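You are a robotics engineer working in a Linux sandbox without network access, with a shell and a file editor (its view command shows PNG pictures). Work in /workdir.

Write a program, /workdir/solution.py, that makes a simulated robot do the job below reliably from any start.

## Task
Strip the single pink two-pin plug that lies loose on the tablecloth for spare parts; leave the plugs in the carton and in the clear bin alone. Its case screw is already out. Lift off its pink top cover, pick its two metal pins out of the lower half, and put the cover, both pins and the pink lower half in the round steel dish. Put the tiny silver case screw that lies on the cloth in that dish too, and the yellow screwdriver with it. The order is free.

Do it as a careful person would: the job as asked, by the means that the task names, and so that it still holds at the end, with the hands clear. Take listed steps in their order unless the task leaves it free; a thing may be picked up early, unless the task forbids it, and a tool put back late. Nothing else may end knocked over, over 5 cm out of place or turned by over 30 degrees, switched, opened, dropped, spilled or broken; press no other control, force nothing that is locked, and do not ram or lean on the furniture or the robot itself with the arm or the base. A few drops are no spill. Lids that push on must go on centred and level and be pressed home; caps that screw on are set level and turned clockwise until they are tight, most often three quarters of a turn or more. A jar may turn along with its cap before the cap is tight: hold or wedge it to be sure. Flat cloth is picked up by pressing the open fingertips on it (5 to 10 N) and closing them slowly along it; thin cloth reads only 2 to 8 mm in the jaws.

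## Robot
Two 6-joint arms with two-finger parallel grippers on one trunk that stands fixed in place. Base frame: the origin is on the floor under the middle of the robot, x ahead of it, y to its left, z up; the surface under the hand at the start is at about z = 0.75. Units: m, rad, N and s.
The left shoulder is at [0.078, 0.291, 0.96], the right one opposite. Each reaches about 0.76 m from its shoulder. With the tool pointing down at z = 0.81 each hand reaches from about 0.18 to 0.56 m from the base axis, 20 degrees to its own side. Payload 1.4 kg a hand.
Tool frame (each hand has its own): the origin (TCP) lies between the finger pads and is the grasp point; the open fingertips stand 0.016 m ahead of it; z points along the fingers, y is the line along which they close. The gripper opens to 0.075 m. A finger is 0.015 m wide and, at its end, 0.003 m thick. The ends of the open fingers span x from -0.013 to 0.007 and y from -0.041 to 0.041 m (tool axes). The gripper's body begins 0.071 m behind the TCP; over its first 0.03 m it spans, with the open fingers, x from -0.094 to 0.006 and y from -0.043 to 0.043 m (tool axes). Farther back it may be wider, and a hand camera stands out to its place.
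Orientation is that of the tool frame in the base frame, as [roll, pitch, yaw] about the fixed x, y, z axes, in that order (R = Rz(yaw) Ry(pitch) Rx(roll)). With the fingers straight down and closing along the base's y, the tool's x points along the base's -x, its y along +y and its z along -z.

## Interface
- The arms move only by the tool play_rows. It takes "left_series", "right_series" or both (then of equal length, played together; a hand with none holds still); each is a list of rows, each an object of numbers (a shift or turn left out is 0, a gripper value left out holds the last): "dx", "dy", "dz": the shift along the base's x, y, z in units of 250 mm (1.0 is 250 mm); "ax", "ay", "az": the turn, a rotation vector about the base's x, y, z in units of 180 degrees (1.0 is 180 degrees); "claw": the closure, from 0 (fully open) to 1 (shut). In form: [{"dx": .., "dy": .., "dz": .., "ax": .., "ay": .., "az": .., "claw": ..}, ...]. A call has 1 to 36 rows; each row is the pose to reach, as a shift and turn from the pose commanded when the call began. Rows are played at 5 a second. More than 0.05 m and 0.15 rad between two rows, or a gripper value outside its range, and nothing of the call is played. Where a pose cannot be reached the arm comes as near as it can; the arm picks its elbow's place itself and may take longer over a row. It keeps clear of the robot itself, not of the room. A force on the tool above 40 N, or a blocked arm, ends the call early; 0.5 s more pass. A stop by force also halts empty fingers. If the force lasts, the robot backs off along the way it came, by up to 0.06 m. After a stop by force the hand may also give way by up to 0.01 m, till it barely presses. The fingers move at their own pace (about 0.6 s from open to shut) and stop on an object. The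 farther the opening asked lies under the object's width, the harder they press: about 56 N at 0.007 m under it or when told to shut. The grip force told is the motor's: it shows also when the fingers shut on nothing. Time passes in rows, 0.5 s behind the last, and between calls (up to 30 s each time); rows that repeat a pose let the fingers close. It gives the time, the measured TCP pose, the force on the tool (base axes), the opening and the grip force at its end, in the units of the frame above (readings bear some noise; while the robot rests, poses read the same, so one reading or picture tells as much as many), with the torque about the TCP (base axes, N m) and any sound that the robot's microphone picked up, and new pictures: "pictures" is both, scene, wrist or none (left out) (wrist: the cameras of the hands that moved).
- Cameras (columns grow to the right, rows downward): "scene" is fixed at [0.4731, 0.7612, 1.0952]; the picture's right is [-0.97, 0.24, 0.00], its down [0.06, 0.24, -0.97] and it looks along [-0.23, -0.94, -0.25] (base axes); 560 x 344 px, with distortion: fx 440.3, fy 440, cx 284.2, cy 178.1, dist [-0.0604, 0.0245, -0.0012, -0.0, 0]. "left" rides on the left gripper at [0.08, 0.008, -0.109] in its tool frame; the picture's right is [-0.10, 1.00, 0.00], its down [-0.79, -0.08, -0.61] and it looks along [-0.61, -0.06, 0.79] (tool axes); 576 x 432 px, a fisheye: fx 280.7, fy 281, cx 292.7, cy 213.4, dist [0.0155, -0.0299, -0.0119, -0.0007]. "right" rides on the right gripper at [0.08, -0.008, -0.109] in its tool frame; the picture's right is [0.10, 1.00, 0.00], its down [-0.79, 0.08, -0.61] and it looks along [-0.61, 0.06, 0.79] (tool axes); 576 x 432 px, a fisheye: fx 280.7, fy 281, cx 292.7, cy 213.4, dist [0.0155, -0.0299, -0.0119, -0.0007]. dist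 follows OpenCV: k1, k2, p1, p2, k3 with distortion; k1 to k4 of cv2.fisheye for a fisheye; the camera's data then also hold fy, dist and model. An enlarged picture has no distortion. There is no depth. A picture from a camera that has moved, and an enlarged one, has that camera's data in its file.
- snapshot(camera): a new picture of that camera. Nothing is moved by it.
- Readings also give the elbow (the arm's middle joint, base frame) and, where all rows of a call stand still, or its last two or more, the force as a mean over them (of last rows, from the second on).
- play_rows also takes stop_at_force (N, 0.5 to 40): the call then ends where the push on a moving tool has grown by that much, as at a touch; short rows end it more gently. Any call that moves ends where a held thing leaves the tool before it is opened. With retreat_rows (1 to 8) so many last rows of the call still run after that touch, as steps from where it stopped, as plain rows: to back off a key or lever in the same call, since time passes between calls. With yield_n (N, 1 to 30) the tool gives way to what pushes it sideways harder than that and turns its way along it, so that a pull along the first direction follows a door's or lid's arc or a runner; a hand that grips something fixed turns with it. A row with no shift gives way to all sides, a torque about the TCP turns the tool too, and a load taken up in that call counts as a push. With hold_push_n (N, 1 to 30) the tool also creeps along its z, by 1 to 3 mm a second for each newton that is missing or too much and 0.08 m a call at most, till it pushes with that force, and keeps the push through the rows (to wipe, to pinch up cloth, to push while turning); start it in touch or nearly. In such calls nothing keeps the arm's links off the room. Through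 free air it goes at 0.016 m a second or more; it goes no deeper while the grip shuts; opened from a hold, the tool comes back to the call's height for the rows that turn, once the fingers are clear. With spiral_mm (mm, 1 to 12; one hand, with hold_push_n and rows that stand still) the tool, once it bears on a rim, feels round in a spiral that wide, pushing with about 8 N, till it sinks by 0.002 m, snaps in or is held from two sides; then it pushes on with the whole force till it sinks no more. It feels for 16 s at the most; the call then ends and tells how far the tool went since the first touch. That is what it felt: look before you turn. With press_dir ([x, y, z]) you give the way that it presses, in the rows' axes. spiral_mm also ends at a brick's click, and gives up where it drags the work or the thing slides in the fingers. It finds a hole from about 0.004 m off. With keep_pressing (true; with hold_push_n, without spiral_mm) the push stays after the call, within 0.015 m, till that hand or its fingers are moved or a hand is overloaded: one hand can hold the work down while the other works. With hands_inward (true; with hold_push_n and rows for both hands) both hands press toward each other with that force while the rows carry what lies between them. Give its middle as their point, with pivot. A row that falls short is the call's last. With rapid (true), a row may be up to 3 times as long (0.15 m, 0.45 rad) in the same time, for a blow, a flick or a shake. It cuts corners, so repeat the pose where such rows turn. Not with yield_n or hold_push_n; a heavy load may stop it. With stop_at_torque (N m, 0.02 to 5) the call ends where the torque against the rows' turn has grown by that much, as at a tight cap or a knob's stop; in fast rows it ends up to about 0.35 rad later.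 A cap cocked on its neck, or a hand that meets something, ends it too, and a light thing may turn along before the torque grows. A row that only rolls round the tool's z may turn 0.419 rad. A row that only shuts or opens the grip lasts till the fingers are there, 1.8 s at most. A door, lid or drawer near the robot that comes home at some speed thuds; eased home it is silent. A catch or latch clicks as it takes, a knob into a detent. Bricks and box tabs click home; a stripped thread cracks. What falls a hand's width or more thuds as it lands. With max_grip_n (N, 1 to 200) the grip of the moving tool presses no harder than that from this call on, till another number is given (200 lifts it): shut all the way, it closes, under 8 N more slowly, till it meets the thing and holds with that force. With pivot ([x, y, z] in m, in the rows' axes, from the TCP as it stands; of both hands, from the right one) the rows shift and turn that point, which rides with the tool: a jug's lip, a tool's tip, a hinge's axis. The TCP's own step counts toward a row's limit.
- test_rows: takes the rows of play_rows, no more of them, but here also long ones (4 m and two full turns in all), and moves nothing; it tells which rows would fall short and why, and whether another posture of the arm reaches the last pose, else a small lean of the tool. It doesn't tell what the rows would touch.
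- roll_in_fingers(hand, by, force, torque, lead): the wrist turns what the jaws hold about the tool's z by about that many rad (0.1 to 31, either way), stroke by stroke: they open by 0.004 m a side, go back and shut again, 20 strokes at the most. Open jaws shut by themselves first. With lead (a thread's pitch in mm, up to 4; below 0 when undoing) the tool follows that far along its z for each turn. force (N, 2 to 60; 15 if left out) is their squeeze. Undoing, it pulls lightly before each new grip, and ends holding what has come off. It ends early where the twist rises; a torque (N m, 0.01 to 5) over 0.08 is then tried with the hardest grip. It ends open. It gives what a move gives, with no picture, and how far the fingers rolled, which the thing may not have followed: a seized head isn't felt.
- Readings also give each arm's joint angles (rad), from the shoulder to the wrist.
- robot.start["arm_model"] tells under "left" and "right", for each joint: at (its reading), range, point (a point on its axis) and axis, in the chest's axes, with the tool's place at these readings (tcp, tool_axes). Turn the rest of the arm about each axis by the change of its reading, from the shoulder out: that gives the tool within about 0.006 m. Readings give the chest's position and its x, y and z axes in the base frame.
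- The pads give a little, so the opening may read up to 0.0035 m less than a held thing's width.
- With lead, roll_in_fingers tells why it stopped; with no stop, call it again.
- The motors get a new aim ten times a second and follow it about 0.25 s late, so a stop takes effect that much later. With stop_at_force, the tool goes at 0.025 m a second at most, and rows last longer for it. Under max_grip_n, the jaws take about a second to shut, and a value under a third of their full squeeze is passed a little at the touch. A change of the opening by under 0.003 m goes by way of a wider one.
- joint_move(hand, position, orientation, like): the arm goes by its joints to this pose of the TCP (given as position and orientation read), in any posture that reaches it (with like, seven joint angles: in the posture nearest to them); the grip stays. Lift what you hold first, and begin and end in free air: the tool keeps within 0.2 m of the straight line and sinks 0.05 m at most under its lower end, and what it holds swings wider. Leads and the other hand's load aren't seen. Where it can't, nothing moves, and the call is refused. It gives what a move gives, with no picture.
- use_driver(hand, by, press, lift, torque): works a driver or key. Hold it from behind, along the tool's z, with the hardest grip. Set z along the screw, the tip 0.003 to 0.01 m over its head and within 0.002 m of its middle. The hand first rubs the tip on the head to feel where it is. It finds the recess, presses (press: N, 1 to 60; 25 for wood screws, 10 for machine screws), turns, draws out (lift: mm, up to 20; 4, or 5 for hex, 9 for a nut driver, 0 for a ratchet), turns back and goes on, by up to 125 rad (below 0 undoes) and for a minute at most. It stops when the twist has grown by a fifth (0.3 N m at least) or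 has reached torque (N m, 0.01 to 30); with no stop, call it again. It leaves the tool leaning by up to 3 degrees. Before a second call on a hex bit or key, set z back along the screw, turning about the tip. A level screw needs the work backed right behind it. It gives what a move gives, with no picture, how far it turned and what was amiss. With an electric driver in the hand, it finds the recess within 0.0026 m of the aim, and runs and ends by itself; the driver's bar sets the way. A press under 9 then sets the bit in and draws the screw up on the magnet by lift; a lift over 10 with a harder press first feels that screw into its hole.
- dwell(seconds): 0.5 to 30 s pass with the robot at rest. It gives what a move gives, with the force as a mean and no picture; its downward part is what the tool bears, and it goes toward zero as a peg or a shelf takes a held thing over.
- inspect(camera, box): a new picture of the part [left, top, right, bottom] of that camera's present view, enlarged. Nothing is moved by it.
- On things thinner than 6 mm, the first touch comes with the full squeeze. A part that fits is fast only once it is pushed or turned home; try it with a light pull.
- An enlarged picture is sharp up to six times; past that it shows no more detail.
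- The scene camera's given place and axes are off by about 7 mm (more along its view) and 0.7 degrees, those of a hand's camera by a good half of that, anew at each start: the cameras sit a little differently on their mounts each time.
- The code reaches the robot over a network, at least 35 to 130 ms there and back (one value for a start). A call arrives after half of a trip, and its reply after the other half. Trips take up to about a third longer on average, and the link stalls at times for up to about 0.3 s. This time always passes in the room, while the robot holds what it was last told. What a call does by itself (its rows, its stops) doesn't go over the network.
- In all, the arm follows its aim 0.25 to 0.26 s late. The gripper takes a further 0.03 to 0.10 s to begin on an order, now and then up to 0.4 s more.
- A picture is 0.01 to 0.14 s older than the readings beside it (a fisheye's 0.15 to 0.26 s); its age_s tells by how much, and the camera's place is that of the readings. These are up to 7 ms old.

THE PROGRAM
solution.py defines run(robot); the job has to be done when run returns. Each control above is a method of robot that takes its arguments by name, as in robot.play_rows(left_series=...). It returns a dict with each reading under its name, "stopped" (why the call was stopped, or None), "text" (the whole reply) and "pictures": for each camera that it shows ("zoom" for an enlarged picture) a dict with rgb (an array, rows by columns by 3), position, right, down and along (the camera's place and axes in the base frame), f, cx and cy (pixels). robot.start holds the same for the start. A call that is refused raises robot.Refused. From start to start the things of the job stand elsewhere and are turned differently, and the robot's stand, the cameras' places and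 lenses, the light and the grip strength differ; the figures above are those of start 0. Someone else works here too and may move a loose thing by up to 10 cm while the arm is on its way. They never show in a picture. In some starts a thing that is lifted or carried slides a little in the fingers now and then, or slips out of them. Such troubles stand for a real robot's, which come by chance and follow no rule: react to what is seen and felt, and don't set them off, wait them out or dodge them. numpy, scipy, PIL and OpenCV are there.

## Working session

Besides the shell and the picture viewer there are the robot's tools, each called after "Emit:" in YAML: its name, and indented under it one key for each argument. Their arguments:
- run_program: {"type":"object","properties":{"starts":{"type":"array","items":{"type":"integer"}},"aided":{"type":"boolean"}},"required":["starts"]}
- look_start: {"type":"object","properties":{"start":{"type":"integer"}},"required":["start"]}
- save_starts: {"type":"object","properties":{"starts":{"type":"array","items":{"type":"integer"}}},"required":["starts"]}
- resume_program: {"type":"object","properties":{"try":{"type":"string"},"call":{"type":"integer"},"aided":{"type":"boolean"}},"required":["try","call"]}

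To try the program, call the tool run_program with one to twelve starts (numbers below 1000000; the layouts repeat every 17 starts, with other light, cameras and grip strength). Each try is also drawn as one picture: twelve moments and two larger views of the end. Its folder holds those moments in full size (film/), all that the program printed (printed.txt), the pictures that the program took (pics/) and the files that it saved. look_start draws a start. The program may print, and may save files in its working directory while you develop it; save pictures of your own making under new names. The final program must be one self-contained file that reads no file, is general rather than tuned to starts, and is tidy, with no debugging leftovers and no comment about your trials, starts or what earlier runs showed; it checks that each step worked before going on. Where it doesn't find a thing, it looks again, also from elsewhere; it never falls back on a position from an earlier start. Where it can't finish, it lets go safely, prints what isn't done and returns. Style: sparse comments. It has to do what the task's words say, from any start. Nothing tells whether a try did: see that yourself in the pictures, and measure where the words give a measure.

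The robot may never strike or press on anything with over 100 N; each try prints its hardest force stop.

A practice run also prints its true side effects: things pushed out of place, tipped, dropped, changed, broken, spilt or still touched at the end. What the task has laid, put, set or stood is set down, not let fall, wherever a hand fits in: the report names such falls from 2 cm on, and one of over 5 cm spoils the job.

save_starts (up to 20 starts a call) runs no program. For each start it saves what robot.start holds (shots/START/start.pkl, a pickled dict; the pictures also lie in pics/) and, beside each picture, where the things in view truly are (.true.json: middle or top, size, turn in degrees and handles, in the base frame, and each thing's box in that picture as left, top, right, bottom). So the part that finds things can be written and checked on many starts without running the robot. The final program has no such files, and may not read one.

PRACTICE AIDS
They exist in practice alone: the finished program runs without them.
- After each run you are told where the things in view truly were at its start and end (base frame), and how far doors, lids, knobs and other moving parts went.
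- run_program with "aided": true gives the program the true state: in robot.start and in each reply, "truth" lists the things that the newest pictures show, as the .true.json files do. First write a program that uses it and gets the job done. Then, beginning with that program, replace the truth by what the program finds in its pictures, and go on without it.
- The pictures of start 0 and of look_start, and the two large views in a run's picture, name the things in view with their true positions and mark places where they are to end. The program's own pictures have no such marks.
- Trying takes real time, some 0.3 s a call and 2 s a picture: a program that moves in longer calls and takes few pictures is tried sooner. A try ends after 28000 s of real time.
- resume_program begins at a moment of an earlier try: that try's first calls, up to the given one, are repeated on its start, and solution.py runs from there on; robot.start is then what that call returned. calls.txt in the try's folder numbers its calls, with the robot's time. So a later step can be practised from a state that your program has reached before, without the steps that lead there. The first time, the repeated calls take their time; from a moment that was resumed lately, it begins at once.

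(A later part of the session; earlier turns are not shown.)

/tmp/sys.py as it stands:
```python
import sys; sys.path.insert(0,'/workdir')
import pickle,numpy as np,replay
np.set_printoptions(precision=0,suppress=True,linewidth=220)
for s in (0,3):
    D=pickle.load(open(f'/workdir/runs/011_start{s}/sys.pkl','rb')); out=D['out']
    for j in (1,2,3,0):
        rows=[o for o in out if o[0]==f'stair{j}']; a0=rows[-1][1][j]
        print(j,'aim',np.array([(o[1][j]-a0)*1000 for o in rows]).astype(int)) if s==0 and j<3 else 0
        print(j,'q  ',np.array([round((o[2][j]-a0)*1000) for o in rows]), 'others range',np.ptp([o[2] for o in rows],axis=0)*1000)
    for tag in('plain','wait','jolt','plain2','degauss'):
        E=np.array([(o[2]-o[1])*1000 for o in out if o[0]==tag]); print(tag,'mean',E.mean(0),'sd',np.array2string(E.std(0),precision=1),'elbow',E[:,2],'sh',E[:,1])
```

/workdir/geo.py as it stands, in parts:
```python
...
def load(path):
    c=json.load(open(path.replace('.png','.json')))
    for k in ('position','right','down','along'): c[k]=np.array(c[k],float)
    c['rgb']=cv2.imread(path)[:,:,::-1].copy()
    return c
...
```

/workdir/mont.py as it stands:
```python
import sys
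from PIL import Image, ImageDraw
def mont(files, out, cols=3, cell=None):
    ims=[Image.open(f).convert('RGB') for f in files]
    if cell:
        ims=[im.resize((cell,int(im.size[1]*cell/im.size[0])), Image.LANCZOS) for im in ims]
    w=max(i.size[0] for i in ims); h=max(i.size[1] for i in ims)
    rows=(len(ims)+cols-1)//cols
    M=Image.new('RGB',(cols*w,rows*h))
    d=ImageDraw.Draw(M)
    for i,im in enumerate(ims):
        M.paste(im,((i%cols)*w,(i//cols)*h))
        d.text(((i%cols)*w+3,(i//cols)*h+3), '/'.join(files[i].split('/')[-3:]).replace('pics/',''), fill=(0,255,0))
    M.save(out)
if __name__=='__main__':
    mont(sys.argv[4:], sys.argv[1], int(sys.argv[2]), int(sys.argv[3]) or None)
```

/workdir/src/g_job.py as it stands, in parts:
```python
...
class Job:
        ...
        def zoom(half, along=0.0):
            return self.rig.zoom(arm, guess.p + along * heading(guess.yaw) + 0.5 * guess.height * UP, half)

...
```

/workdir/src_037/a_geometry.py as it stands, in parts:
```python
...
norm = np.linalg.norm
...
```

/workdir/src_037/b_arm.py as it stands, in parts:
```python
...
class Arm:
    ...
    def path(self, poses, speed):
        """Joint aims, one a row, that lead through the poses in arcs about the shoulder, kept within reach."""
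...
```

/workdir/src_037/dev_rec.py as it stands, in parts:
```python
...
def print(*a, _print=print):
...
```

Emit:
run_program:
  starts: [892404,424408,112749,265719,666529,669369,263308]

```text
start 892404: the program ran to its end; ended at 372 s after 263 calls; force stops 0; side effects: none; picture: runs/037_start892404/film.png
truly, at the start (base frame, m): plug cover middle [0.499, -0.043, 0.762], turned -90.0 degrees; parts dish top [0.386, -0.281, 0.764], turned 53.0 degrees; plug pin middle [0.451, 0.008, 0.754], turned -89.0 degrees; upper-row plug middle [0.499, -0.043, 0.754], turned -90.0 degrees; yellow screwdriver middle [0.488, 0.219, 0.759], turned 55.0 degrees; steel parts dish middle [0.386, -0.281, 0.771], turned 53.0 degrees
truly, at the end (base frame, m): plug cover middle [0.359, -0.262, 0.768], turned -35.0 degrees; parts dish top [0.386, -0.281, 0.764], turned 53.0 degrees; plug pin middle [0.397, -0.257, 0.768], turned 101.0 degrees; plug pin middle [0.421, -0.271, 0.768], turned -27.0 degrees; upper-row plug middle [0.403, -0.309, 0.768], turned -47.0 degrees; case screw middle [0.388, -0.277, 0.771], turned -32.0 degrees; yellow screwdriver middle [0.389, -0.295, 0.786], turned -31.0 degrees; steel parts dish middle [0.386, -0.281, 0.771], turned 53.0 degrees; terminal screw middle [0.416, -0.28, 0.772], turned to 0.0 degrees (shut 720.0, open 0.0); terminal screw middle [0.407, -0.255, 0.772], turned to 0.1 degrees (shut 720.0, open 0.0); previous channel key middle [0.633, 0.507, 0.772], slid to -0.0 (shut 0.0, open 0.001); remote control middle [0.629, 0.52, 0.761], turned -92.0 degrees; volume down key middle [0.634, 0.533, 0.772], slid to -0.0 (shut 0.0, open 0.001); next channel key middle [0.646, 0.507, 0.772],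 slid to -0.0 (shut 0.0, open 0.001); volume up key middle [0.647, 0.533, 0.772], slid to -0.0 (shut 0.0, open 0.001)
truly, parts that move: terminal screw turns from 720 (shut) to 0 (open) degrees: 0 at the start, 0 to 0.1 on the way, 0.1 at the end; previous channel key slides from 0 (shut) to 1 (open) mm: -0 at the start, -0 to -0 on the way, -0 at the end; carton lock tab turns from 0 (shut) to 120 (open) degrees: 165 at the start, 165 to 165 on the way, 165 at the end; wide carton flap turns from 0 (shut) to 120 (open) degrees: 214 at the start, 214 to 214 on the way, 214 at the end; narrow carton flap turns from 0 (shut) to 120 (open) degrees: 103 at the start, 103 to 103 on the way, 103 at the end; next channel key slides from 0 (shut) to 1 (open) mm: -0 at the start, -0 to -0 on the way, -0 at the end; volume up key slides from 0 (shut) to 1 (open) mm: -0 at the start, -0 to -0 on the way, -0 at the end; remote power key slides from 0 (shut) to 1 (open) mm: -0 at the start, -0 to -0 on the way, -0 at the end
Everything is in the dish.

start 424408: the program ran to its end; ended at 387 s after 272 calls; force stops 0; side effects: none; picture: runs/037_start424408/film.png
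truly, at the start (base frame, m): plug cover middle [0.429, 0.0, 0.762], turned -90.0 degrees; parts dish top [0.381, -0.166, 0.764], turned -165.0 degrees; plug pin middle [0.501, -0.044, 0.754], turned -148.0 degrees; plug pin middle [0.473, 0.115, 0.754], turned 21.0 degrees; upper-row plug middle [0.429, 0.0, 0.754], turned -90.0 degrees; yellow screwdriver middle [0.366, 0.145, 0.759], turned 120.0 degrees; steel parts dish middle [0.381, -0.166, 0.771], turned -165.0 degrees
truly, at the end (base frame, m): plug cover middle [0.357, -0.143, 0.768], turned -68.0 degrees; parts dish top [0.381, -0.166, 0.764], turned -165.0 degrees; plug pin middle [0.409, -0.161, 0.766], turned 71.0 degrees; plug pin middle [0.389, -0.133, 0.768], turned 3.0 degrees; upper-row plug middle [0.39, -0.201, 0.768], turned -51.0 degrees; case screw middle [0.386, -0.164, 0.771], turned 119.0 degrees; yellow screwdriver middle [0.393, -0.148, 0.784], turned 33.0 degrees; steel parts dish middle [0.381, -0.166, 0.771], turned -165.0 degrees; terminal screw middle [0.402, -0.17, 0.767], turned to 0.0 degrees (shut 720.0, open 0.0); terminal screw middle [0.39, -0.143, 0.772], turned to 0.0 degrees (shut 720.0, open 0.0)
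truly, parts that move: terminal screw turns from 720 (shut) to 0 (open) degrees: 0 at the start, 0 to 0 on the way, 0 at the end; volume down key slides from 0 (shut) to 1 (open) mm: -0 at the start, -0 to -0 on the way, -0 at the end; volume up key slides from 0 (shut) to 1 (open) mm: -0 at the start, -0 to -0 on the way, -0 at the end; carton lock tab turns from 0 (shut) to 120 (open) degrees: 165 at the start, 165 to 165 on the way, 165 at the end; wide carton flap turns from 0 (shut) to 120 (open) degrees: 214 at the start, 214 to 214 on the way, 214 at the end; terminal screw turns from 720 (shut) to 0 (open) degrees: 0 at the start, 0 to 0 on the way, 0 at the end; terminal screw turns from 720 (shut) to 0 (open) degrees: 0 at the start, 0 to 0 on the way, 0 at the end; previous channel key slides from 0 (shut) to 1 (open) mm: -0 at the start, -0 to -0 on the way, -0 at the end
Everything is in the dish.

start 112749: the program ran to its end; ended at 339 s after 256 calls; force stops 0; side effects: none; picture: runs/037_start112749/film.png
truly, at the start (base frame, m): plug cover middle [0.449, 0.032, 0.762], turned -90.0 degrees; parts dish top [0.508, -0.102, 0.764], turned 102.0 degrees; plug pin middle [0.558, 0.122, 0.754], turned 29.0 degrees; plug pin middle [0.428, 0.089, 0.754], turned 57.0 degrees; upper-row plug middle [0.449, 0.032, 0.754], turned -90.0 degrees; yellow screwdriver middle [0.361, 0.229, 0.759], turned 49.0 degrees; steel parts dish middle [0.508, -0.102, 0.771], turned 102.0 degrees
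truly, at the end (base frame, m): plug cover middle [0.483, -0.128, 0.768], turned -129.0 degrees; parts dish top [0.508, -0.102, 0.764], turned 102.0 degrees; plug pin middle [0.535, -0.103, 0.768], turned 37.0 degrees; plug pin middle [0.519, -0.121, 0.768], turned 50.0 degrees; upper-row plug middle [0.509, -0.071, 0.768], turned -120.0 degrees; case screw middle [0.51, -0.1, 0.766], turned -129.0 degrees; yellow screwdriver middle [0.519, -0.107, 0.784], turned -23.0 degrees; remote control middle [0.579, 0.47, 0.761], turned -92.0 degrees; terminal screw middle [0.527, -0.127, 0.772], turned to 0.0 degrees (shut 720.0, open 0.0)
truly, parts that move: terminal screw turns from 720 (shut) to 0 (open) degrees: 0 at the start, 0 to 0 on the way, 0 at the end; wide carton flap turns from 0 (shut) to 120 (open) degrees: 214 at the start, 214 to 214 on the way, 214 at the end; carton lock tab turns from 0 (shut) to 120 (open) degrees: 165 at the start, 165 to 165 on the way, 165 at the end; previous channel key slides from 0 (shut) to 1 (open) mm: -0 at the start, -0 to -0 on the way, -0 at the end; next channel key slides from 0 (shut) to 1 (open) mm: -0 at the start, -0 to -0 on the way, -0 at the end; volume down key slides from 0 (shut) to 1 (open) mm: -0 at the start, -0 to -0 on the way, -0 at the end; volume up key slides from 0 (shut) to 1 (open) mm: -0 at the start, -0 to -0 on the way, -0 at the end; remote power key slides from 0 (shut) to 1 (open) mm: -0 at the start, -0 to -0 on the way, -0 at the end
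Everything is in the dish.

start 265719: the program ran to its end; ended at 349 s after 257 calls; force stops 0; side effects: none; picture: runs/037_start265719/film.png
truly, at the start (base frame, m): plug cover middle [0.436, 0.0, 0.762], turned -90.0 degrees; parts dish top [0.384, -0.211, 0.764], turned 156.0 degrees; plug pin middle [0.383, 0.052, 0.754], turned 148.0 degrees; plug pin middle [0.358, 0.097, 0.754], turned 84.0 degrees; upper-row plug middle [0.436, 0.0, 0.754], turned -90.0 degrees; yellow screwdriver middle [0.502, 0.224, 0.759], turned 8.0 degrees; steel parts dish middle [0.384, -0.211, 0.771], turned 156.0 degrees
truly, at the end (base frame, m): plug cover middle [0.354, -0.231, 0.768], turned -131.0 degrees; parts dish top [0.384, -0.211, 0.764], turned 156.0 degrees; plug pin middle [0.395, -0.238, 0.768], turned 100.0 degrees; plug pin middle [0.412, -0.214, 0.768], turned 70.0 degrees; upper-row plug middle [0.4, -0.183, 0.768], turned -123.0 degrees; yellow screwdriver middle [0.39, -0.219, 0.783], turned -45.0 degrees; terminal screw middle [0.405, -0.236, 0.772], turned to 0.0 degrees (shut 720.0, open 0.0); steel parts dish middle [0.384, -0.211, 0.771], turned 156.0 degrees; terminal screw middle [0.421, -0.217, 0.772], turned to 0.0 degrees (shut 720.0, open 0.0)
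truly, parts that move: terminal screw turns from 720 (shut) to 0 (open) degrees: 0 at the start, 0 to 0 on the way, 0 at the end; terminal screw turns from 720 (shut) to 0 (open) degrees: 0 at the start, 0 to 0 on the way, 0 at the end; terminal screw turns from 720 (shut) to 0 (open) degrees: 0 at the start, 0 to 0 on the way, 0 at the end; carton lock tab turns from 0 (shut) to 120 (open) degrees: 165 at the start, 165 to 165 on the way, 165 at the end; wide carton flap turns from 0 (shut) to 120 (open) degrees: 214 at the start, 214 to 214 on the way, 214 at the end; previous channel key slides from 0 (shut) to 1 (open) mm: -0 at the start, -0 to -0 on the way, -0 at the end; next channel key slides from 0 (shut) to 1 (open) mm: -0 at the start, -0 to -0 on the way, -0 at the end; volume down key slides from 0 (shut) to 1 (open) mm: -0 at the start, -0 to -0 on the way, -0 at the end
Everything is in the dish.

start 666529: the program ran to its end; ended at 375 s after 261 calls; force stops 0; side effects: none; picture: runs/037_start666529/film.png
truly, at the start (base frame, m): plug cover middle [0.488, -0.05, 0.762], turned -90.0 degrees; parts dish top [0.388, -0.222, 0.764], turned -56.0 degrees; plug pin middle [0.439, -0.045, 0.754], turned -160.0 degrees; plug pin middle [0.376, -0.062, 0.754], turned -129.0 degrees; upper-row plug middle [0.488, -0.05, 0.754], turned -90.0 degrees; yellow screwdriver middle [0.583, 0.181, 0.759], turned -4.0 degrees; steel parts dish middle [0.388, -0.222, 0.771], turned -56.0 degrees
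truly, at the end (base frame, m): plug cover middle [0.358, -0.236, 0.768], turned -134.0 degrees; parts dish top [0.388, -0.222, 0.764], turned -56.0 degrees; plug pin middle [0.411, -0.223, 0.768], turned 146.0 degrees; plug pin middle [0.402, -0.248, 0.768], turned -70.0 degrees; upper-row plug middle [0.399, -0.192, 0.768], turned -133.0 degrees; case screw middle [0.395, -0.224, 0.771], turned 62.0 degrees; yellow screwdriver middle [0.393, -0.232, 0.783], turned -54.0 degrees; terminal screw middle [0.392, -0.252, 0.772], turned to 0.0 degrees (shut 720.0, open 0.0); steel parts dish middle [0.388, -0.222, 0.771], turned -56.0 degrees; terminal screw middle [0.417, -0.215, 0.772], turned to 0.0 degrees (shut 720.0, open 0.0); remote control middle [0.578, 0.42, 0.761], turned -92.0 degrees
truly, parts that move: terminal screw turns from 720 (shut) to 0 (open) degrees: 0 at the start, 0 to 0 on the way, 0 at the end; terminal screw turns from 720 (shut) to 0 (open) degrees: 0 at the start, 0 to 0 on the way, 0 at the end; wide carton flap turns from 0 (shut) to 120 (open) degrees: 214 at the start, 214 to 214 on the way, 214 at the end; carton lock tab turns from 0 (shut) to 120 (open) degrees: 165 at the start, 165 to 165 on the way, 165 at the end; next channel key slides from 0 (shut) to 1 (open) mm: -0 at the start, -0 to -0 on the way, -0 at the end; volume down key slides from 0 (shut) to 1 (open) mm: -0 at the start, -0 to -0 on the way, -0 at the end; previous channel key slides from 0 (shut) to 1 (open) mm: -0 at the start, -0 to -0 on the way, -0 at the end; volume up key slides from 0 (shut) to 1 (open) mm: -0 at the start, -0 to -0 on the way, -0 at the end
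Everything is in the dish.

start 669369: the program ran to its end; ended at 359 s after 258 calls; force stops 0; side effects: none; picture: runs/037_start669369/film.png
truly, at the start (base frame, m): plug cover middle [0.424, 0.05, 0.762], turned -90.0 degrees; parts dish top [0.354, -0.19, 0.764], turned 128.0 degrees; plug pin middle [0.515, 0.124, 0.754], turned 47.0 degrees; plug pin middle [0.473, 0.019, 0.754], turned 101.0 degrees; upper-row plug middle [0.424, 0.05, 0.754], turned -90.0 degrees; yellow screwdriver middle [0.608, 0.169, 0.759], turned -4.0 degrees; steel parts dish middle [0.354, -0.19, 0.771], turned 128.0 degrees
truly, at the end (base frame, m): plug cover middle [0.322, -0.201, 0.768], turned -146.0 degrees; parts dish top [0.354, -0.19, 0.764], turned 128.0 degrees; plug pin middle [0.378, -0.2, 0.768], turned 25.0 degrees; plug pin middle [0.355, -0.223, 0.768], turned 107.0 degrees; upper-row plug middle [0.376, -0.165, 0.768], turned -135.0 degrees; case screw middle [0.359, -0.195, 0.771], turned -106.0 degrees; yellow screwdriver middle [0.365, -0.196, 0.784], turned -54.0 degrees; terminal screw middle [0.365, -0.22, 0.772], turned to 0.0 degrees (shut 720.0, open 0.0); terminal screw middle [0.382, -0.209, 0.772], turned to 5.9 degrees (shut 720.0, open 0.0); steel parts dish middle [0.354, -0.19, 0.771], turned 128.0 degrees; remote control middle [0.629, 0.52, 0.761], turned -92.0 degrees
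truly, parts that move: terminal screw turns from 720 (shut) to 0 (open) degrees: 0 at the start, 0 to 5.9 on the way, 5.9 at the end; carton lock tab turns from 0 (shut) to 120 (open) degrees: 165 at the start, 165 to 165 on the way, 165 at the end; wide carton flap turns from 0 (shut) to 120 (open) degrees: 214 at the start, 214 to 214 on the way, 214 at the end; narrow carton flap turns from 0 (shut) to 120 (open) degrees: 103 at the start, 103 to 103 on the way, 103 at the end; previous channel key slides from 0 (shut) to 1 (open) mm: -0 at the start, -0 to -0 on the way, -0 at the end; next channel key slides from 0 (shut) to 1 (open) mm: -0 at the start, -0 to -0 on the way, -0 at the end; volume up key slides from 0 (shut) to 1 (open) mm: -0 at the start, -0 to -0 on the way, -0 at the end; remote power key slides from 0 (shut) to 1 (open) mm: -0 at the start, -0 to -0 on the way, -0 at the end
Everything is in the dish.

start 263308: the program ran to its end; ended at 392 s after 292 calls; force stops 0; side effects: none; picture: runs/037_start263308/film.png
truly, at the start (base frame, m): plug cover middle [0.494, 0.05, 0.762], turned -90.0 degrees; parts dish top [0.428, -0.091, 0.764], turned 1.0 degrees; plug pin middle [0.563, 0.091, 0.754], turned -121.0 degrees; plug pin middle [0.401, 0.1, 0.754], turned 4.0 degrees; upper-row plug middle [0.494, 0.05, 0.754], turned -90.0 degrees; yellow screwdriver middle [0.568, 0.201, 0.759], turned -129.0 degrees; steel parts dish middle [0.428, -0.091, 0.771], turned 1.0 degrees
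truly, at the end (base frame, m): plug cover middle [0.415, -0.059, 0.768], turned -57.0 degrees; parts dish top [0.428, -0.091, 0.764], turned 1.0 degrees; plug pin middle [0.4, -0.102, 0.768], turned -143.0 degrees; plug pin middle [0.418, -0.121, 0.768], turned -30.0 degrees; upper-row plug middle [0.451, -0.115, 0.768], turned -175.0 degrees; case screw middle [0.412, -0.103, 0.766], turned 136.0 degrees; yellow screwdriver middle [0.414, -0.101, 0.784], turned -147.0 degrees; terminal screw middle [0.413, -0.13, 0.772], turned to 0.0 degrees (shut 720.0, open 0.0); terminal screw middle [0.394, -0.094, 0.772], turned to 0.0 degrees (shut 720.0, open 0.0); steel parts dish middle [0.428, -0.091, 0.771], turned 1.0 degrees
truly, parts that move: terminal screw turns from 720 (shut) to 0 (open) degrees: 0 at the start, 0 to 0 on the way, 0 at the end; terminal screw turns from 720 (shut) to 0 (open) degrees: 0 at the start, 0 to 0 on the way, 0 at the end; carton lock tab turns from 0 (shut) to 120 (open) degrees: 165 at the start, 165 to 165 on the way, 165 at the end; wide carton flap turns from 0 (shut) to 120 (open) degrees: 214 at the start, 214 to 214 on the way, 214 at the end; terminal screw turns from 720 (shut) to 0 (open) degrees: 0 at the start, 0 to 0 on the way, 0 at the end; previous channel key slides from 0 (shut) to 1 (open) mm: -0 at the start, -0 to -0 on the way, -0 at the end; next channel key slides from 0 (shut) to 1 (open) mm: -0 at the start, -0 to -0 on the way, -0 at the end; volume down key slides from 0 (shut) to 1 (open) mm: -0 at the start, -0 to -0 on the way, -0 at the end
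Everything is in the dish.
```

```bash
cd /workdir; d=runs/037_start265719; python3 mont.py /tmp/m.png 4 380 $(ls $d/pics/*zoom.png | tail -14 ) $(ls $d/pics/*right.png | tail -1) $(ls $d/film/*.png | tail -1)
```

```text
(no output)
```

View /tmp/m.png

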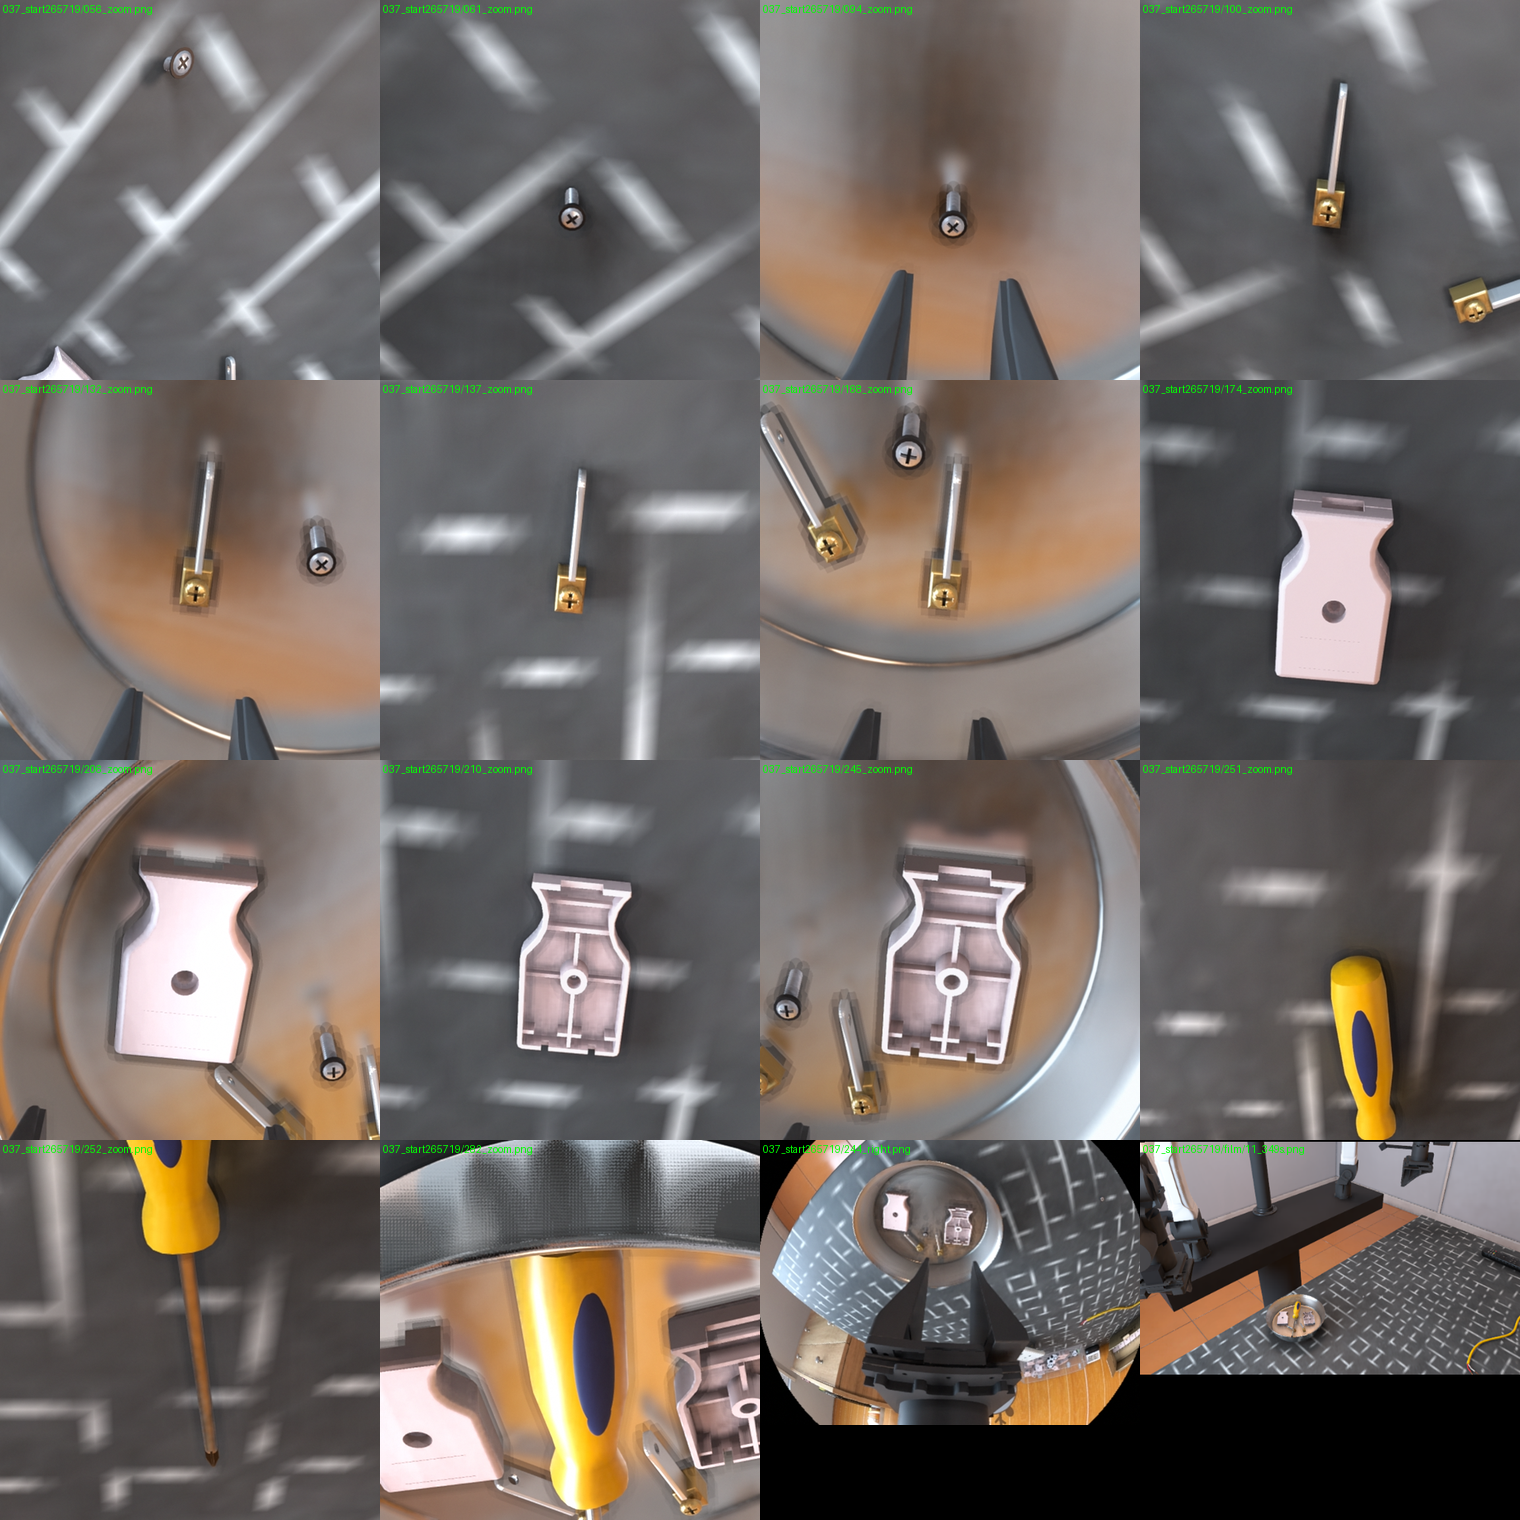

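```bash
cd /workdir && cmp solution.py final_037.py && echo same && ls runs | tail -8
```

```text
same
036_start892404
037_start112749
037_start263308
037_start265719
037_start424408
037_start666529
037_start669369
037_start892404
```

Emit:
run_program:
  starts: [973433,823664,271165,690505,377774,742204,931993]

```text
start 973433: the program ran to its end; ended at 361 s after 275 calls; force stops 0; side effects: none; picture: runs/038_start973433/film.png
truly, at the start (base frame, m): plug cover middle [0.417, 0.0, 0.762], turned -90.0 degrees; parts dish top [0.425, -0.127, 0.764], turned 96.0 degrees; plug pin middle [0.327, 0.084, 0.754], turned 112.0 degrees; plug pin middle [0.314, -0.036, 0.754], turned 161.0 degrees; upper-row plug middle [0.417, 0.0, 0.754], turned -90.0 degrees; yellow screwdriver middle [0.462, 0.105, 0.759], turned 145.0 degrees; steel parts dish middle [0.425, -0.127, 0.771], turned 96.0 degrees
truly, at the end (base frame, m): plug cover middle [0.442, -0.157, 0.768], turned -57.0 degrees; parts dish top [0.425, -0.127, 0.764], turned 96.0 degrees; plug pin middle [0.456, -0.128, 0.768], turned 126.0 degrees; plug pin middle [0.437, -0.101, 0.768], turned 80.0 degrees; upper-row plug middle [0.395, -0.108, 0.768], turned -48.0 degrees; case screw middle [0.44, -0.126, 0.766], turned -101.0 degrees; yellow screwdriver middle [0.434, -0.105, 0.785], turned 46.0 degrees; steel parts dish middle [0.425, -0.127, 0.771], turned 96.0 degrees; terminal screw middle [0.464, -0.122, 0.772], turned to 0.0 degrees (shut 720.0, open 0.0); terminal screw middle [0.447, -0.103, 0.772], turned to 0.0 degrees (shut 720.0, open 0.0)
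truly, parts that move: volume down key slides from 0 (shut) to 1 (open) mm: -0 at the start, -0 to -0 on the way, -0 at the end; terminal screw turns from 720 (shut) to 0 (open) degrees: 0 at the start, 0 to 0 on the way, 0 at the end; carton lock tab turns from 0 (shut) to 120 (open) degrees: 165 at the start, 165 to 165 on the way, 165 at the end; wide carton flap turns from 0 (shut) to 120 (open) degrees: 214 at the start, 214 to 214 on the way, 214 at the end; previous channel key slides from 0 (shut) to 1 (open) mm: -0 at the start, -0 to -0 on the way, -0 at the end; next channel key slides from 0 (shut) to 1 (open) mm: -0 at the start, -0 to -0 on the way, -0 at the end; volume up key slides from 0 (shut) to 1 (open) mm: -0 at the start, -0 to -0 on the way, -0 at the end; remote power key slides from 0 (shut) to 1 (open) mm: -0 at the start, -0 to -0 on the way, -0 at the end
Everything is in the dish.

start 823664: the program ran to its end; ended at 370 s after 256 calls; force stops 0; side effects: none; picture: runs/038_start823664/film.png
truly, at the start (base frame, m): plug cover middle [0.409, 0.0, 0.762], turned -90.0 degrees; parts dish top [0.425, -0.273, 0.764], turned 91.0 degrees; plug pin middle [0.302, -0.095, 0.754], turned -174.0 degrees; upper-row plug middle [0.409, 0.0, 0.754], turned -90.0 degrees; yellow screwdriver middle [0.359, 0.202, 0.759], turned -123.0 degrees; steel parts dish middle [0.425, -0.273, 0.771], turned 91.0 degrees; socket box middle [0.7, -0.192, 0.769], turned -62.0 degrees
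truly, at the end (base frame, m): plug cover middle [0.402, -0.249, 0.768], turned -69.0 degrees; parts dish top [0.425, -0.273, 0.764], turned 91.0 degrees; plug pin middle [0.395, -0.287, 0.768], turned 164.0 degrees; plug pin middle [0.412, -0.305, 0.768], turned 98.0 degrees; upper-row plug middle [0.455, -0.293, 0.768], turned -21.0 degrees; case screw middle [0.419, -0.289, 0.766], turned 22.0 degrees; yellow screwdriver middle [0.408, -0.284, 0.784], turned -137.0 degrees; terminal screw middle [0.398, -0.277, 0.772], turned to 0.0 degrees (shut 720.0, open 0.0); terminal screw middle [0.422, -0.303, 0.772], turned to 0.0 degrees (shut 720.0, open 0.0); steel parts dish middle [0.425, -0.273, 0.771], turned 91.0 degrees; remote control middle [0.579, 0.47, 0.761], turned -92.0 degrees
truly, parts that move: terminal screw turns from 720 (shut) to 0 (open) degrees: 0 at the start, 0 to 0 on the way, 0 at the end; wide carton flap turns from 0 (shut) to 120 (open) degrees: 214 at the start, 214 to 214 on the way, 214 at the end; carton lock tab turns from 0 (shut) to 120 (open) degrees: 165 at the start, 165 to 165 on the way, 165 at the end; previous channel key slides from 0 (shut) to 1 (open) mm: -0 at the start, -0 to -0 on the way, -0 at the end; next channel key slides from 0 (shut) to 1 (open) mm: -0 at the start, -0 to -0 on the way, -0 at the end; volume down key slides from 0 (shut) to 1 (open) mm: -0 at the start, -0 to -0 on the way, -0 at the end; volume up key slides from 0 (shut) to 1 (open) mm: -0 at the start, -0 to -0 on the way, -0 at the end; terminal screw turns from 720 (shut) to 0 (open) degrees: 0 at the start, 0 to 0 on the way, 0 at the end
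Everything is in the dish.

start 271165: the program ran to its end; ended at 360 s after 251 calls; force stops 0; side effects: none; picture: runs/038_start271165/film.png
truly, at the start (base frame, m): plug cover middle [0.449, -0.04, 0.762], turned -90.0 degrees; parts dish top [0.418, -0.382, 0.764], turned -22.0 degrees; plug pin middle [0.384, 0.072, 0.754], turned 127.0 degrees; upper-row plug middle [0.449, -0.04, 0.754], turned -90.0 degrees; yellow screwdriver middle [0.446, 0.121, 0.759], turned 83.0 degrees; steel parts dish middle [0.418, -0.382, 0.771], turned -22.0 degrees; socket box middle [0.7, -0.192, 0.769], turned -62.0 degrees
truly, at the end (base frame, m): plug cover middle [0.389, -0.403, 0.768], turned -143.0 degrees; parts dish top [0.418, -0.382, 0.764], turned -22.0 degrees; plug pin middle [0.428, -0.409, 0.768], turned 68.0 degrees; plug pin middle [0.443, -0.386, 0.768], turned 59.0 degrees; upper-row plug middle [0.437, -0.354, 0.768], turned -128.0 degrees; case screw middle [0.43, -0.388, 0.766], turned -6.0 degrees; yellow screwdriver middle [0.426, -0.395, 0.784], turned -48.0 degrees; steel parts dish middle [0.418, -0.382, 0.771], turned -22.0 degrees; terminal screw middle [0.437, -0.413, 0.772], turned to 0.0 degrees (shut 720.0, open 0.0); remote control middle [0.579, 0.47, 0.761], turned -92.0 degrees
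truly, parts that move: terminal screw turns from 720 (shut) to 0 (open) degrees: 0 at the start, 0 to 0 on the way, 0 at the end; wide carton flap turns from 0 (shut) to 120 (open) degrees: 214 at the start, 214 to 214 on the way, 214 at the end; carton lock tab turns from 0 (shut) to 120 (open) degrees: 165 at the start, 165 to 165 on the way, 165 at the end; previous channel key slides from 0 (shut) to 1 (open) mm: -0 at the start, -0 to -0 on the way, -0 at the end; next channel key slides from 0 (shut) to 1 (open) mm: -0 at the start, -0 to -0 on the way, -0 at the end; volume down key slides from 0 (shut) to 1 (open) mm: -0 at the start, -0 to -0 on the way, -0 at the end; volume up key slides from 0 (shut) to 1 (open) mm: -0 at the start, -0 to -0 on the way, -0 at the end; terminal screw turns from 720 (shut) to 0 (open) degrees: 0 at the start, 0 to 0 on the way, 0 at the end
Everything is in the dish.

start 690505: the program ran to its end; ended at 390 s after 270 calls; force stops 0; side effects: none; picture: runs/038_start690505/film.png
truly, at the start (base frame, m): plug cover middle [0.316, 0.05, 0.762], turned -90.0 degrees; parts dish top [0.464, -0.121, 0.764], turned -135.0 degrees; plug pin middle [0.263, -0.08, 0.754], turned -123.0 degrees; plug pin middle [0.314, -0.017, 0.754], turned 166.0 degrees; upper-row plug middle [0.316, 0.05, 0.754], turned -90.0 degrees; case screw middle [0.218, 0.098, 0.757], turned 109.0 degrees; yellow screwdriver middle [0.428, 0.225, 0.759], turned -120.0 degrees; steel parts dish middle [0.464, -0.121, 0.771], turned -135.0 degrees; socket box middle [0.7, -0.142, 0.769], turned -62.0 degrees
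truly, at the end (base frame, m): plug cover middle [0.486, -0.149, 0.768], turned -39.0 degrees; parts dish top [0.464, -0.121, 0.764], turned -135.0 degrees; plug pin middle [0.491, -0.109, 0.768], turned -10.0 degrees; plug pin middle [0.463, -0.096, 0.768], turned 143.0 degrees; upper-row plug middle [0.432, -0.108, 0.768], turned -40.0 degrees; case screw middle [0.476, -0.118, 0.766], turned 77.0 degrees; yellow screwdriver middle [0.469, -0.103, 0.784], turned 49.0 degrees; steel parts dish middle [0.464, -0.121, 0.771], turned -135.0 degrees; terminal screw middle [0.49, -0.118, 0.772], turned to 0.1 degrees (shut 720.0, open 0.0); terminal screw middle [0.469, -0.088, 0.772], turned to 0.0 degrees (shut 720.0, open 0.0); hex nut middle [0.314, 0.046, 0.751], turned -90.0 degrees
truly, parts that move: previous channel key slides from 0 (shut) to 1 (open) mm: -0 at the start, -0 to -0 on the way, -0 at the end; next channel key slides from 0 (shut) to 1 (open) mm: -0 at the start, -0 to -0 on the way, -0 at the end; terminal screw turns from 720 (shut) to 0 (open) degrees: 0 at the start, 0 to 0.1 on the way, 0 at the end; carton lock tab turns from 0 (shut) to 120 (open) degrees: 165 at the start, 165 to 165 on the way, 165 at the end; wide carton flap turns from 0 (shut) to 120 (open) degrees: 214 at the start, 214 to 214 on the way, 214 at the end; narrow carton flap turns from 0 (shut) to 120 (open) degrees: 103 at the start, 103 to 103 on the way, 103 at the end; red wire root turns from -90 (shut) to 90 (open) degrees: -0 at the start, -0 to -0 on the way, -0 at the end; white wire root turns from -90 (shut) to 90 (open) degrees: 0 at the start, 0 to 0 on the way, 0 at the end
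Everything is in the dish.

start 377774: the program ran to its end; ended at 411 s after 309 calls; force stops 0; side effects: none; picture: runs/038_start377774/film.png
truly, at the start (base frame, m): plug cover middle [0.449, 0.014, 0.762], turned -90.0 degrees; parts dish top [0.418, -0.151, 0.764], turned -167.0 degrees; plug pin middle [0.564, -0.075, 0.754], turned 134.0 degrees; plug pin middle [0.52, 0.038, 0.754], turned -160.0 degrees; upper-row plug middle [0.449, 0.014, 0.754], turned -90.0 degrees; yellow screwdriver middle [0.398, 0.188, 0.759], turned -155.0 degrees; steel parts dish middle [0.418, -0.151, 0.771], turned -167.0 degrees; remote control middle [0.579, 0.42, 0.761], turned -92.0 degrees
truly, at the end (base frame, m): plug cover middle [0.433, -0.181, 0.768], turned -64.0 degrees; parts dish top [0.418, -0.151, 0.764], turned -167.0 degrees; plug pin middle [0.444, -0.147, 0.768], turned 133.0 degrees; plug pin middle [0.428, -0.123, 0.768], turned -122.0 degrees; upper-row plug middle [0.393, -0.129, 0.768], turned -62.0 degrees; case screw middle [0.468, -0.159, 0.766], turned 167.0 degrees; yellow screwdriver middle [0.429, -0.133, 0.784], turned 37.0 degrees; steel parts dish middle [0.418, -0.151, 0.771], turned -167.0 degrees; terminal screw middle [0.451, -0.14, 0.772], turned to 0.0 degrees (shut 720.0, open 0.0); terminal screw middle [0.42, -0.118, 0.772], turned to 0.0 degrees (shut 720.0, open 0.0)
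truly, parts that move: terminal screw turns from 720 (shut) to 0 (open) degrees: 0 at the start, 0 to 0 on the way, 0 at the end; red wire root turns from -90 (shut) to 90 (open) degrees: -0 at the start, -0 to -0 on the way, -0 at the end; white wire root turns from -90 (shut) to 90 (open) degrees: 0 at the start, 0 to 0 on the way, 0 at the end; red wire turns from -90 (shut) to 90 (open) degrees: -0 at the start, -0 to -0 on the way, -0 at the end; white wire turns from -90 (shut) to 90 (open) degrees: -0 at the start, -0 to -0 on the way, -0 at the end; wide carton flap turns from 0 (shut) to 120 (open) degrees: 214 at the start, 214 to 214 on the way, 214 at the end; previous channel key slides from 0 (shut) to 1 (open) mm: -0 at the start, -0 to -0 on the way, -0 at the end; next channel key slides from 0 (shut) to 1 (open) mm: -0 at the start, -0 to -0 on the way, -0 at the end
Everything is in the dish.

start 742204: the program ran to its end; ended at 376 s after 285 calls; force stops 0; side effects: none; picture: runs/038_start742204/film.png
truly, at the start (base frame, m): plug cover middle [0.461, 0.0, 0.762], turned -90.0 degrees; parts dish top [0.523, -0.185, 0.764], turned -12.0 degrees; plug pin middle [0.534, -0.07, 0.754], turned 111.0 degrees; plug pin middle [0.402, -0.088, 0.754], turned 168.0 degrees; upper-row plug middle [0.461, 0.0, 0.754], turned -90.0 degrees; yellow screwdriver middle [0.391, 0.17, 0.759], turned -91.0 degrees; steel parts dish middle [0.523, -0.185, 0.771], turned -12.0 degrees
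truly, at the end (base frame, m): plug cover middle [0.516, -0.153, 0.768], turned -60.0 degrees; parts dish top [0.523, -0.185, 0.764], turned -12.0 degrees; plug pin middle [0.505, -0.209, 0.768], turned 79.0 degrees; plug pin middle [0.489, -0.187, 0.768], turned 156.0 degrees; upper-row plug middle [0.549, -0.205, 0.768], turned -59.0 degrees; case screw middle [0.51, -0.181, 0.766], turned -116.0 degrees; yellow screwdriver middle [0.508, -0.193, 0.784], turned -148.0 degrees; terminal screw middle [0.514, -0.211, 0.772], turned to 0.0 degrees (shut 720.0, open 0.0); terminal screw middle [0.493, -0.178, 0.772], turned to 0.1 degrees (shut 720.0, open 0.0); steel parts dish middle [0.523, -0.185, 0.771], turned -12.0 degrees
truly, parts that move: terminal screw turns from 720 (shut) to 0 (open) degrees: 0 at the start, 0 to 0.1 on the way, 0 at the end; terminal screw turns from 720 (shut) to 0 (open) degrees: 0 at the start, 0 to 0 on the way, 0 at the end; terminal screw turns from 720 (shut) to 0 (open) degrees: 0 at the start, 0 to 0 on the way, 0 at the end; carton lock tab turns from 0 (shut) to 120 (open) degrees: 165 at the start, 165 to 165 on the way, 165 at the end; wide carton flap turns from 0 (shut) to 120 (open) degrees: 214 at the start, 214 to 214 on the way, 214 at the end; previous channel key slides from 0 (shut) to 1 (open) mm: -0 at the start, -0 to -0 on the way, -0 at the end; next channel key slides from 0 (shut) to 1 (open) mm: -0 at the start, -0 to -0 on the way, -0 at the end; volume down key slides from 0 (shut) to 1 (open) mm: -0 at the start, -0 to -0 on the way, -0 at the end
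Everything is in the dish.

start 931993: the program ran to its end; ended at 482 s after 352 calls; force stops 0; side effects: none; picture: runs/038_start931993/film.png
truly, at the start (base frame, m): plug cover middle [0.449, 0.122, 0.762], turned -90.0 degrees; parts dish top [0.411, -0.203, 0.764], turned -69.0 degrees; plug pin middle [0.504, 0.159, 0.754], turned 91.0 degrees; plug pin middle [0.539, -0.003, 0.754], turned 131.0 degrees; upper-row plug middle [0.449, 0.122, 0.754], turned -90.0 degrees; yellow screwdriver middle [0.358, 0.403, 0.759], turned 179.0 degrees; steel parts dish middle [0.411, -0.203, 0.771], turned -69.0 degrees; remote control middle [0.579, 0.52, 0.761], turned -92.0 degrees
truly, at the end (base frame, m): plug cover middle [0.392, -0.174, 0.768], turned -153.0 degrees; parts dish top [0.411, -0.203, 0.764], turned -69.0 degrees; plug pin middle [0.423, -0.172, 0.768], turned 41.0 degrees; plug pin middle [0.441, -0.204, 0.768], turned 154.0 degrees; upper-row plug middle [0.421, -0.235, 0.768], turned -119.0 degrees; case screw middle [0.424, -0.208, 0.766], turned 44.0 degrees; yellow screwdriver middle [0.425, -0.188, 0.784], turned 26.0 degrees; steel parts dish middle [0.411, -0.203, 0.771], turned -69.0 degrees; terminal screw middle [0.446, -0.195, 0.772], turned to 0.0 degrees (shut 720.0, open 0.0); terminal screw middle [0.429, -0.18, 0.772], turned to 0.1 degrees (shut 720.0, open 0.0); remote control middle [0.579, 0.52, 0.761], turned -92.0 degrees
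truly, parts that move: terminal screw turns from 720 (shut) to 0 (open) degrees: 0 at the start, 0 to 0 on the way, 0 at the end; terminal screw turns from 720 (shut) to 0 (open) degrees: 0 at the start, 0 to 0 on the way, 0 at the end; terminal screw turns from 720 (shut) to 0 (open) degrees: 0 at the start, 0 to 0 on the way, 0 at the end; carton lock tab turns from 0 (shut) to 120 (open) degrees: 165 at the start, 165 to 165 on the way, 165 at the end; previous channel key slides from 0 (shut) to 1 (open) mm: -0 at the start, -0 to -0 on the way, -0 at the end; next channel key slides from 0 (shut) to 1 (open) mm: -0 at the start, -0 to -0 on the way, -0 at the end; volume down key slides from 0 (shut) to 1 (open) mm: -0 at the start, -0 to -0 on the way, -0 at the end; wide carton flap turns from 0 (shut) to 120 (open) degrees: 214 at the start, 214 to 214 on the way, 214 at the end
Everything is in the dish.
```

```bash
cd /workdir; python3 - <<'E'
import glob,json,numpy as np,subprocess,os
fs=[]
for run,dish in (('038_start377774',(0.418,-0.151)),('036_start663170',(0.418,-0.151))):
    sel=[]
    for f in sorted(glob.glob(f'runs/{run}/pics/*zoom.png')):
        j=json.load(open(f[:-4]+'.json'))
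        import cv2
        h,w=cv2.imread(f).shape[:2]
        j=j.get('camera',j) if isinstance(j.get('camera'),dict) else j
        d=np.array(j['along'])+np.array(j['right'])*(w/2-j['cx'])/j['f']+np.array(j['down'])*(h/2-j['cy'])/j['f']
        p=np.array(j['position']); g=p+d*(0.768-p[2])/d[2]
        if np.linalg.norm(g[:2]-dish)<0.06 and int(os.path.basename(f)[:3])>60: sel.append(f)
    print(run,[os.path.basename(f) for f in sel]); fs+=sel[-6:]
subprocess.run(['python3','mont.py','/tmp/m.png','6','260']+fs)
E
```

```text
038_start377774 ['140_zoom.png', '179_zoom.png', '229_zoom.png', '275_zoom.png', '310_zoom.png', '344_zoom.png']
036_start663170 ['144_zoom.png', '179_zoom.png', '218_zoom.png', '256_zoom.png', '291_zoom.png', '327_zoom.png']
```

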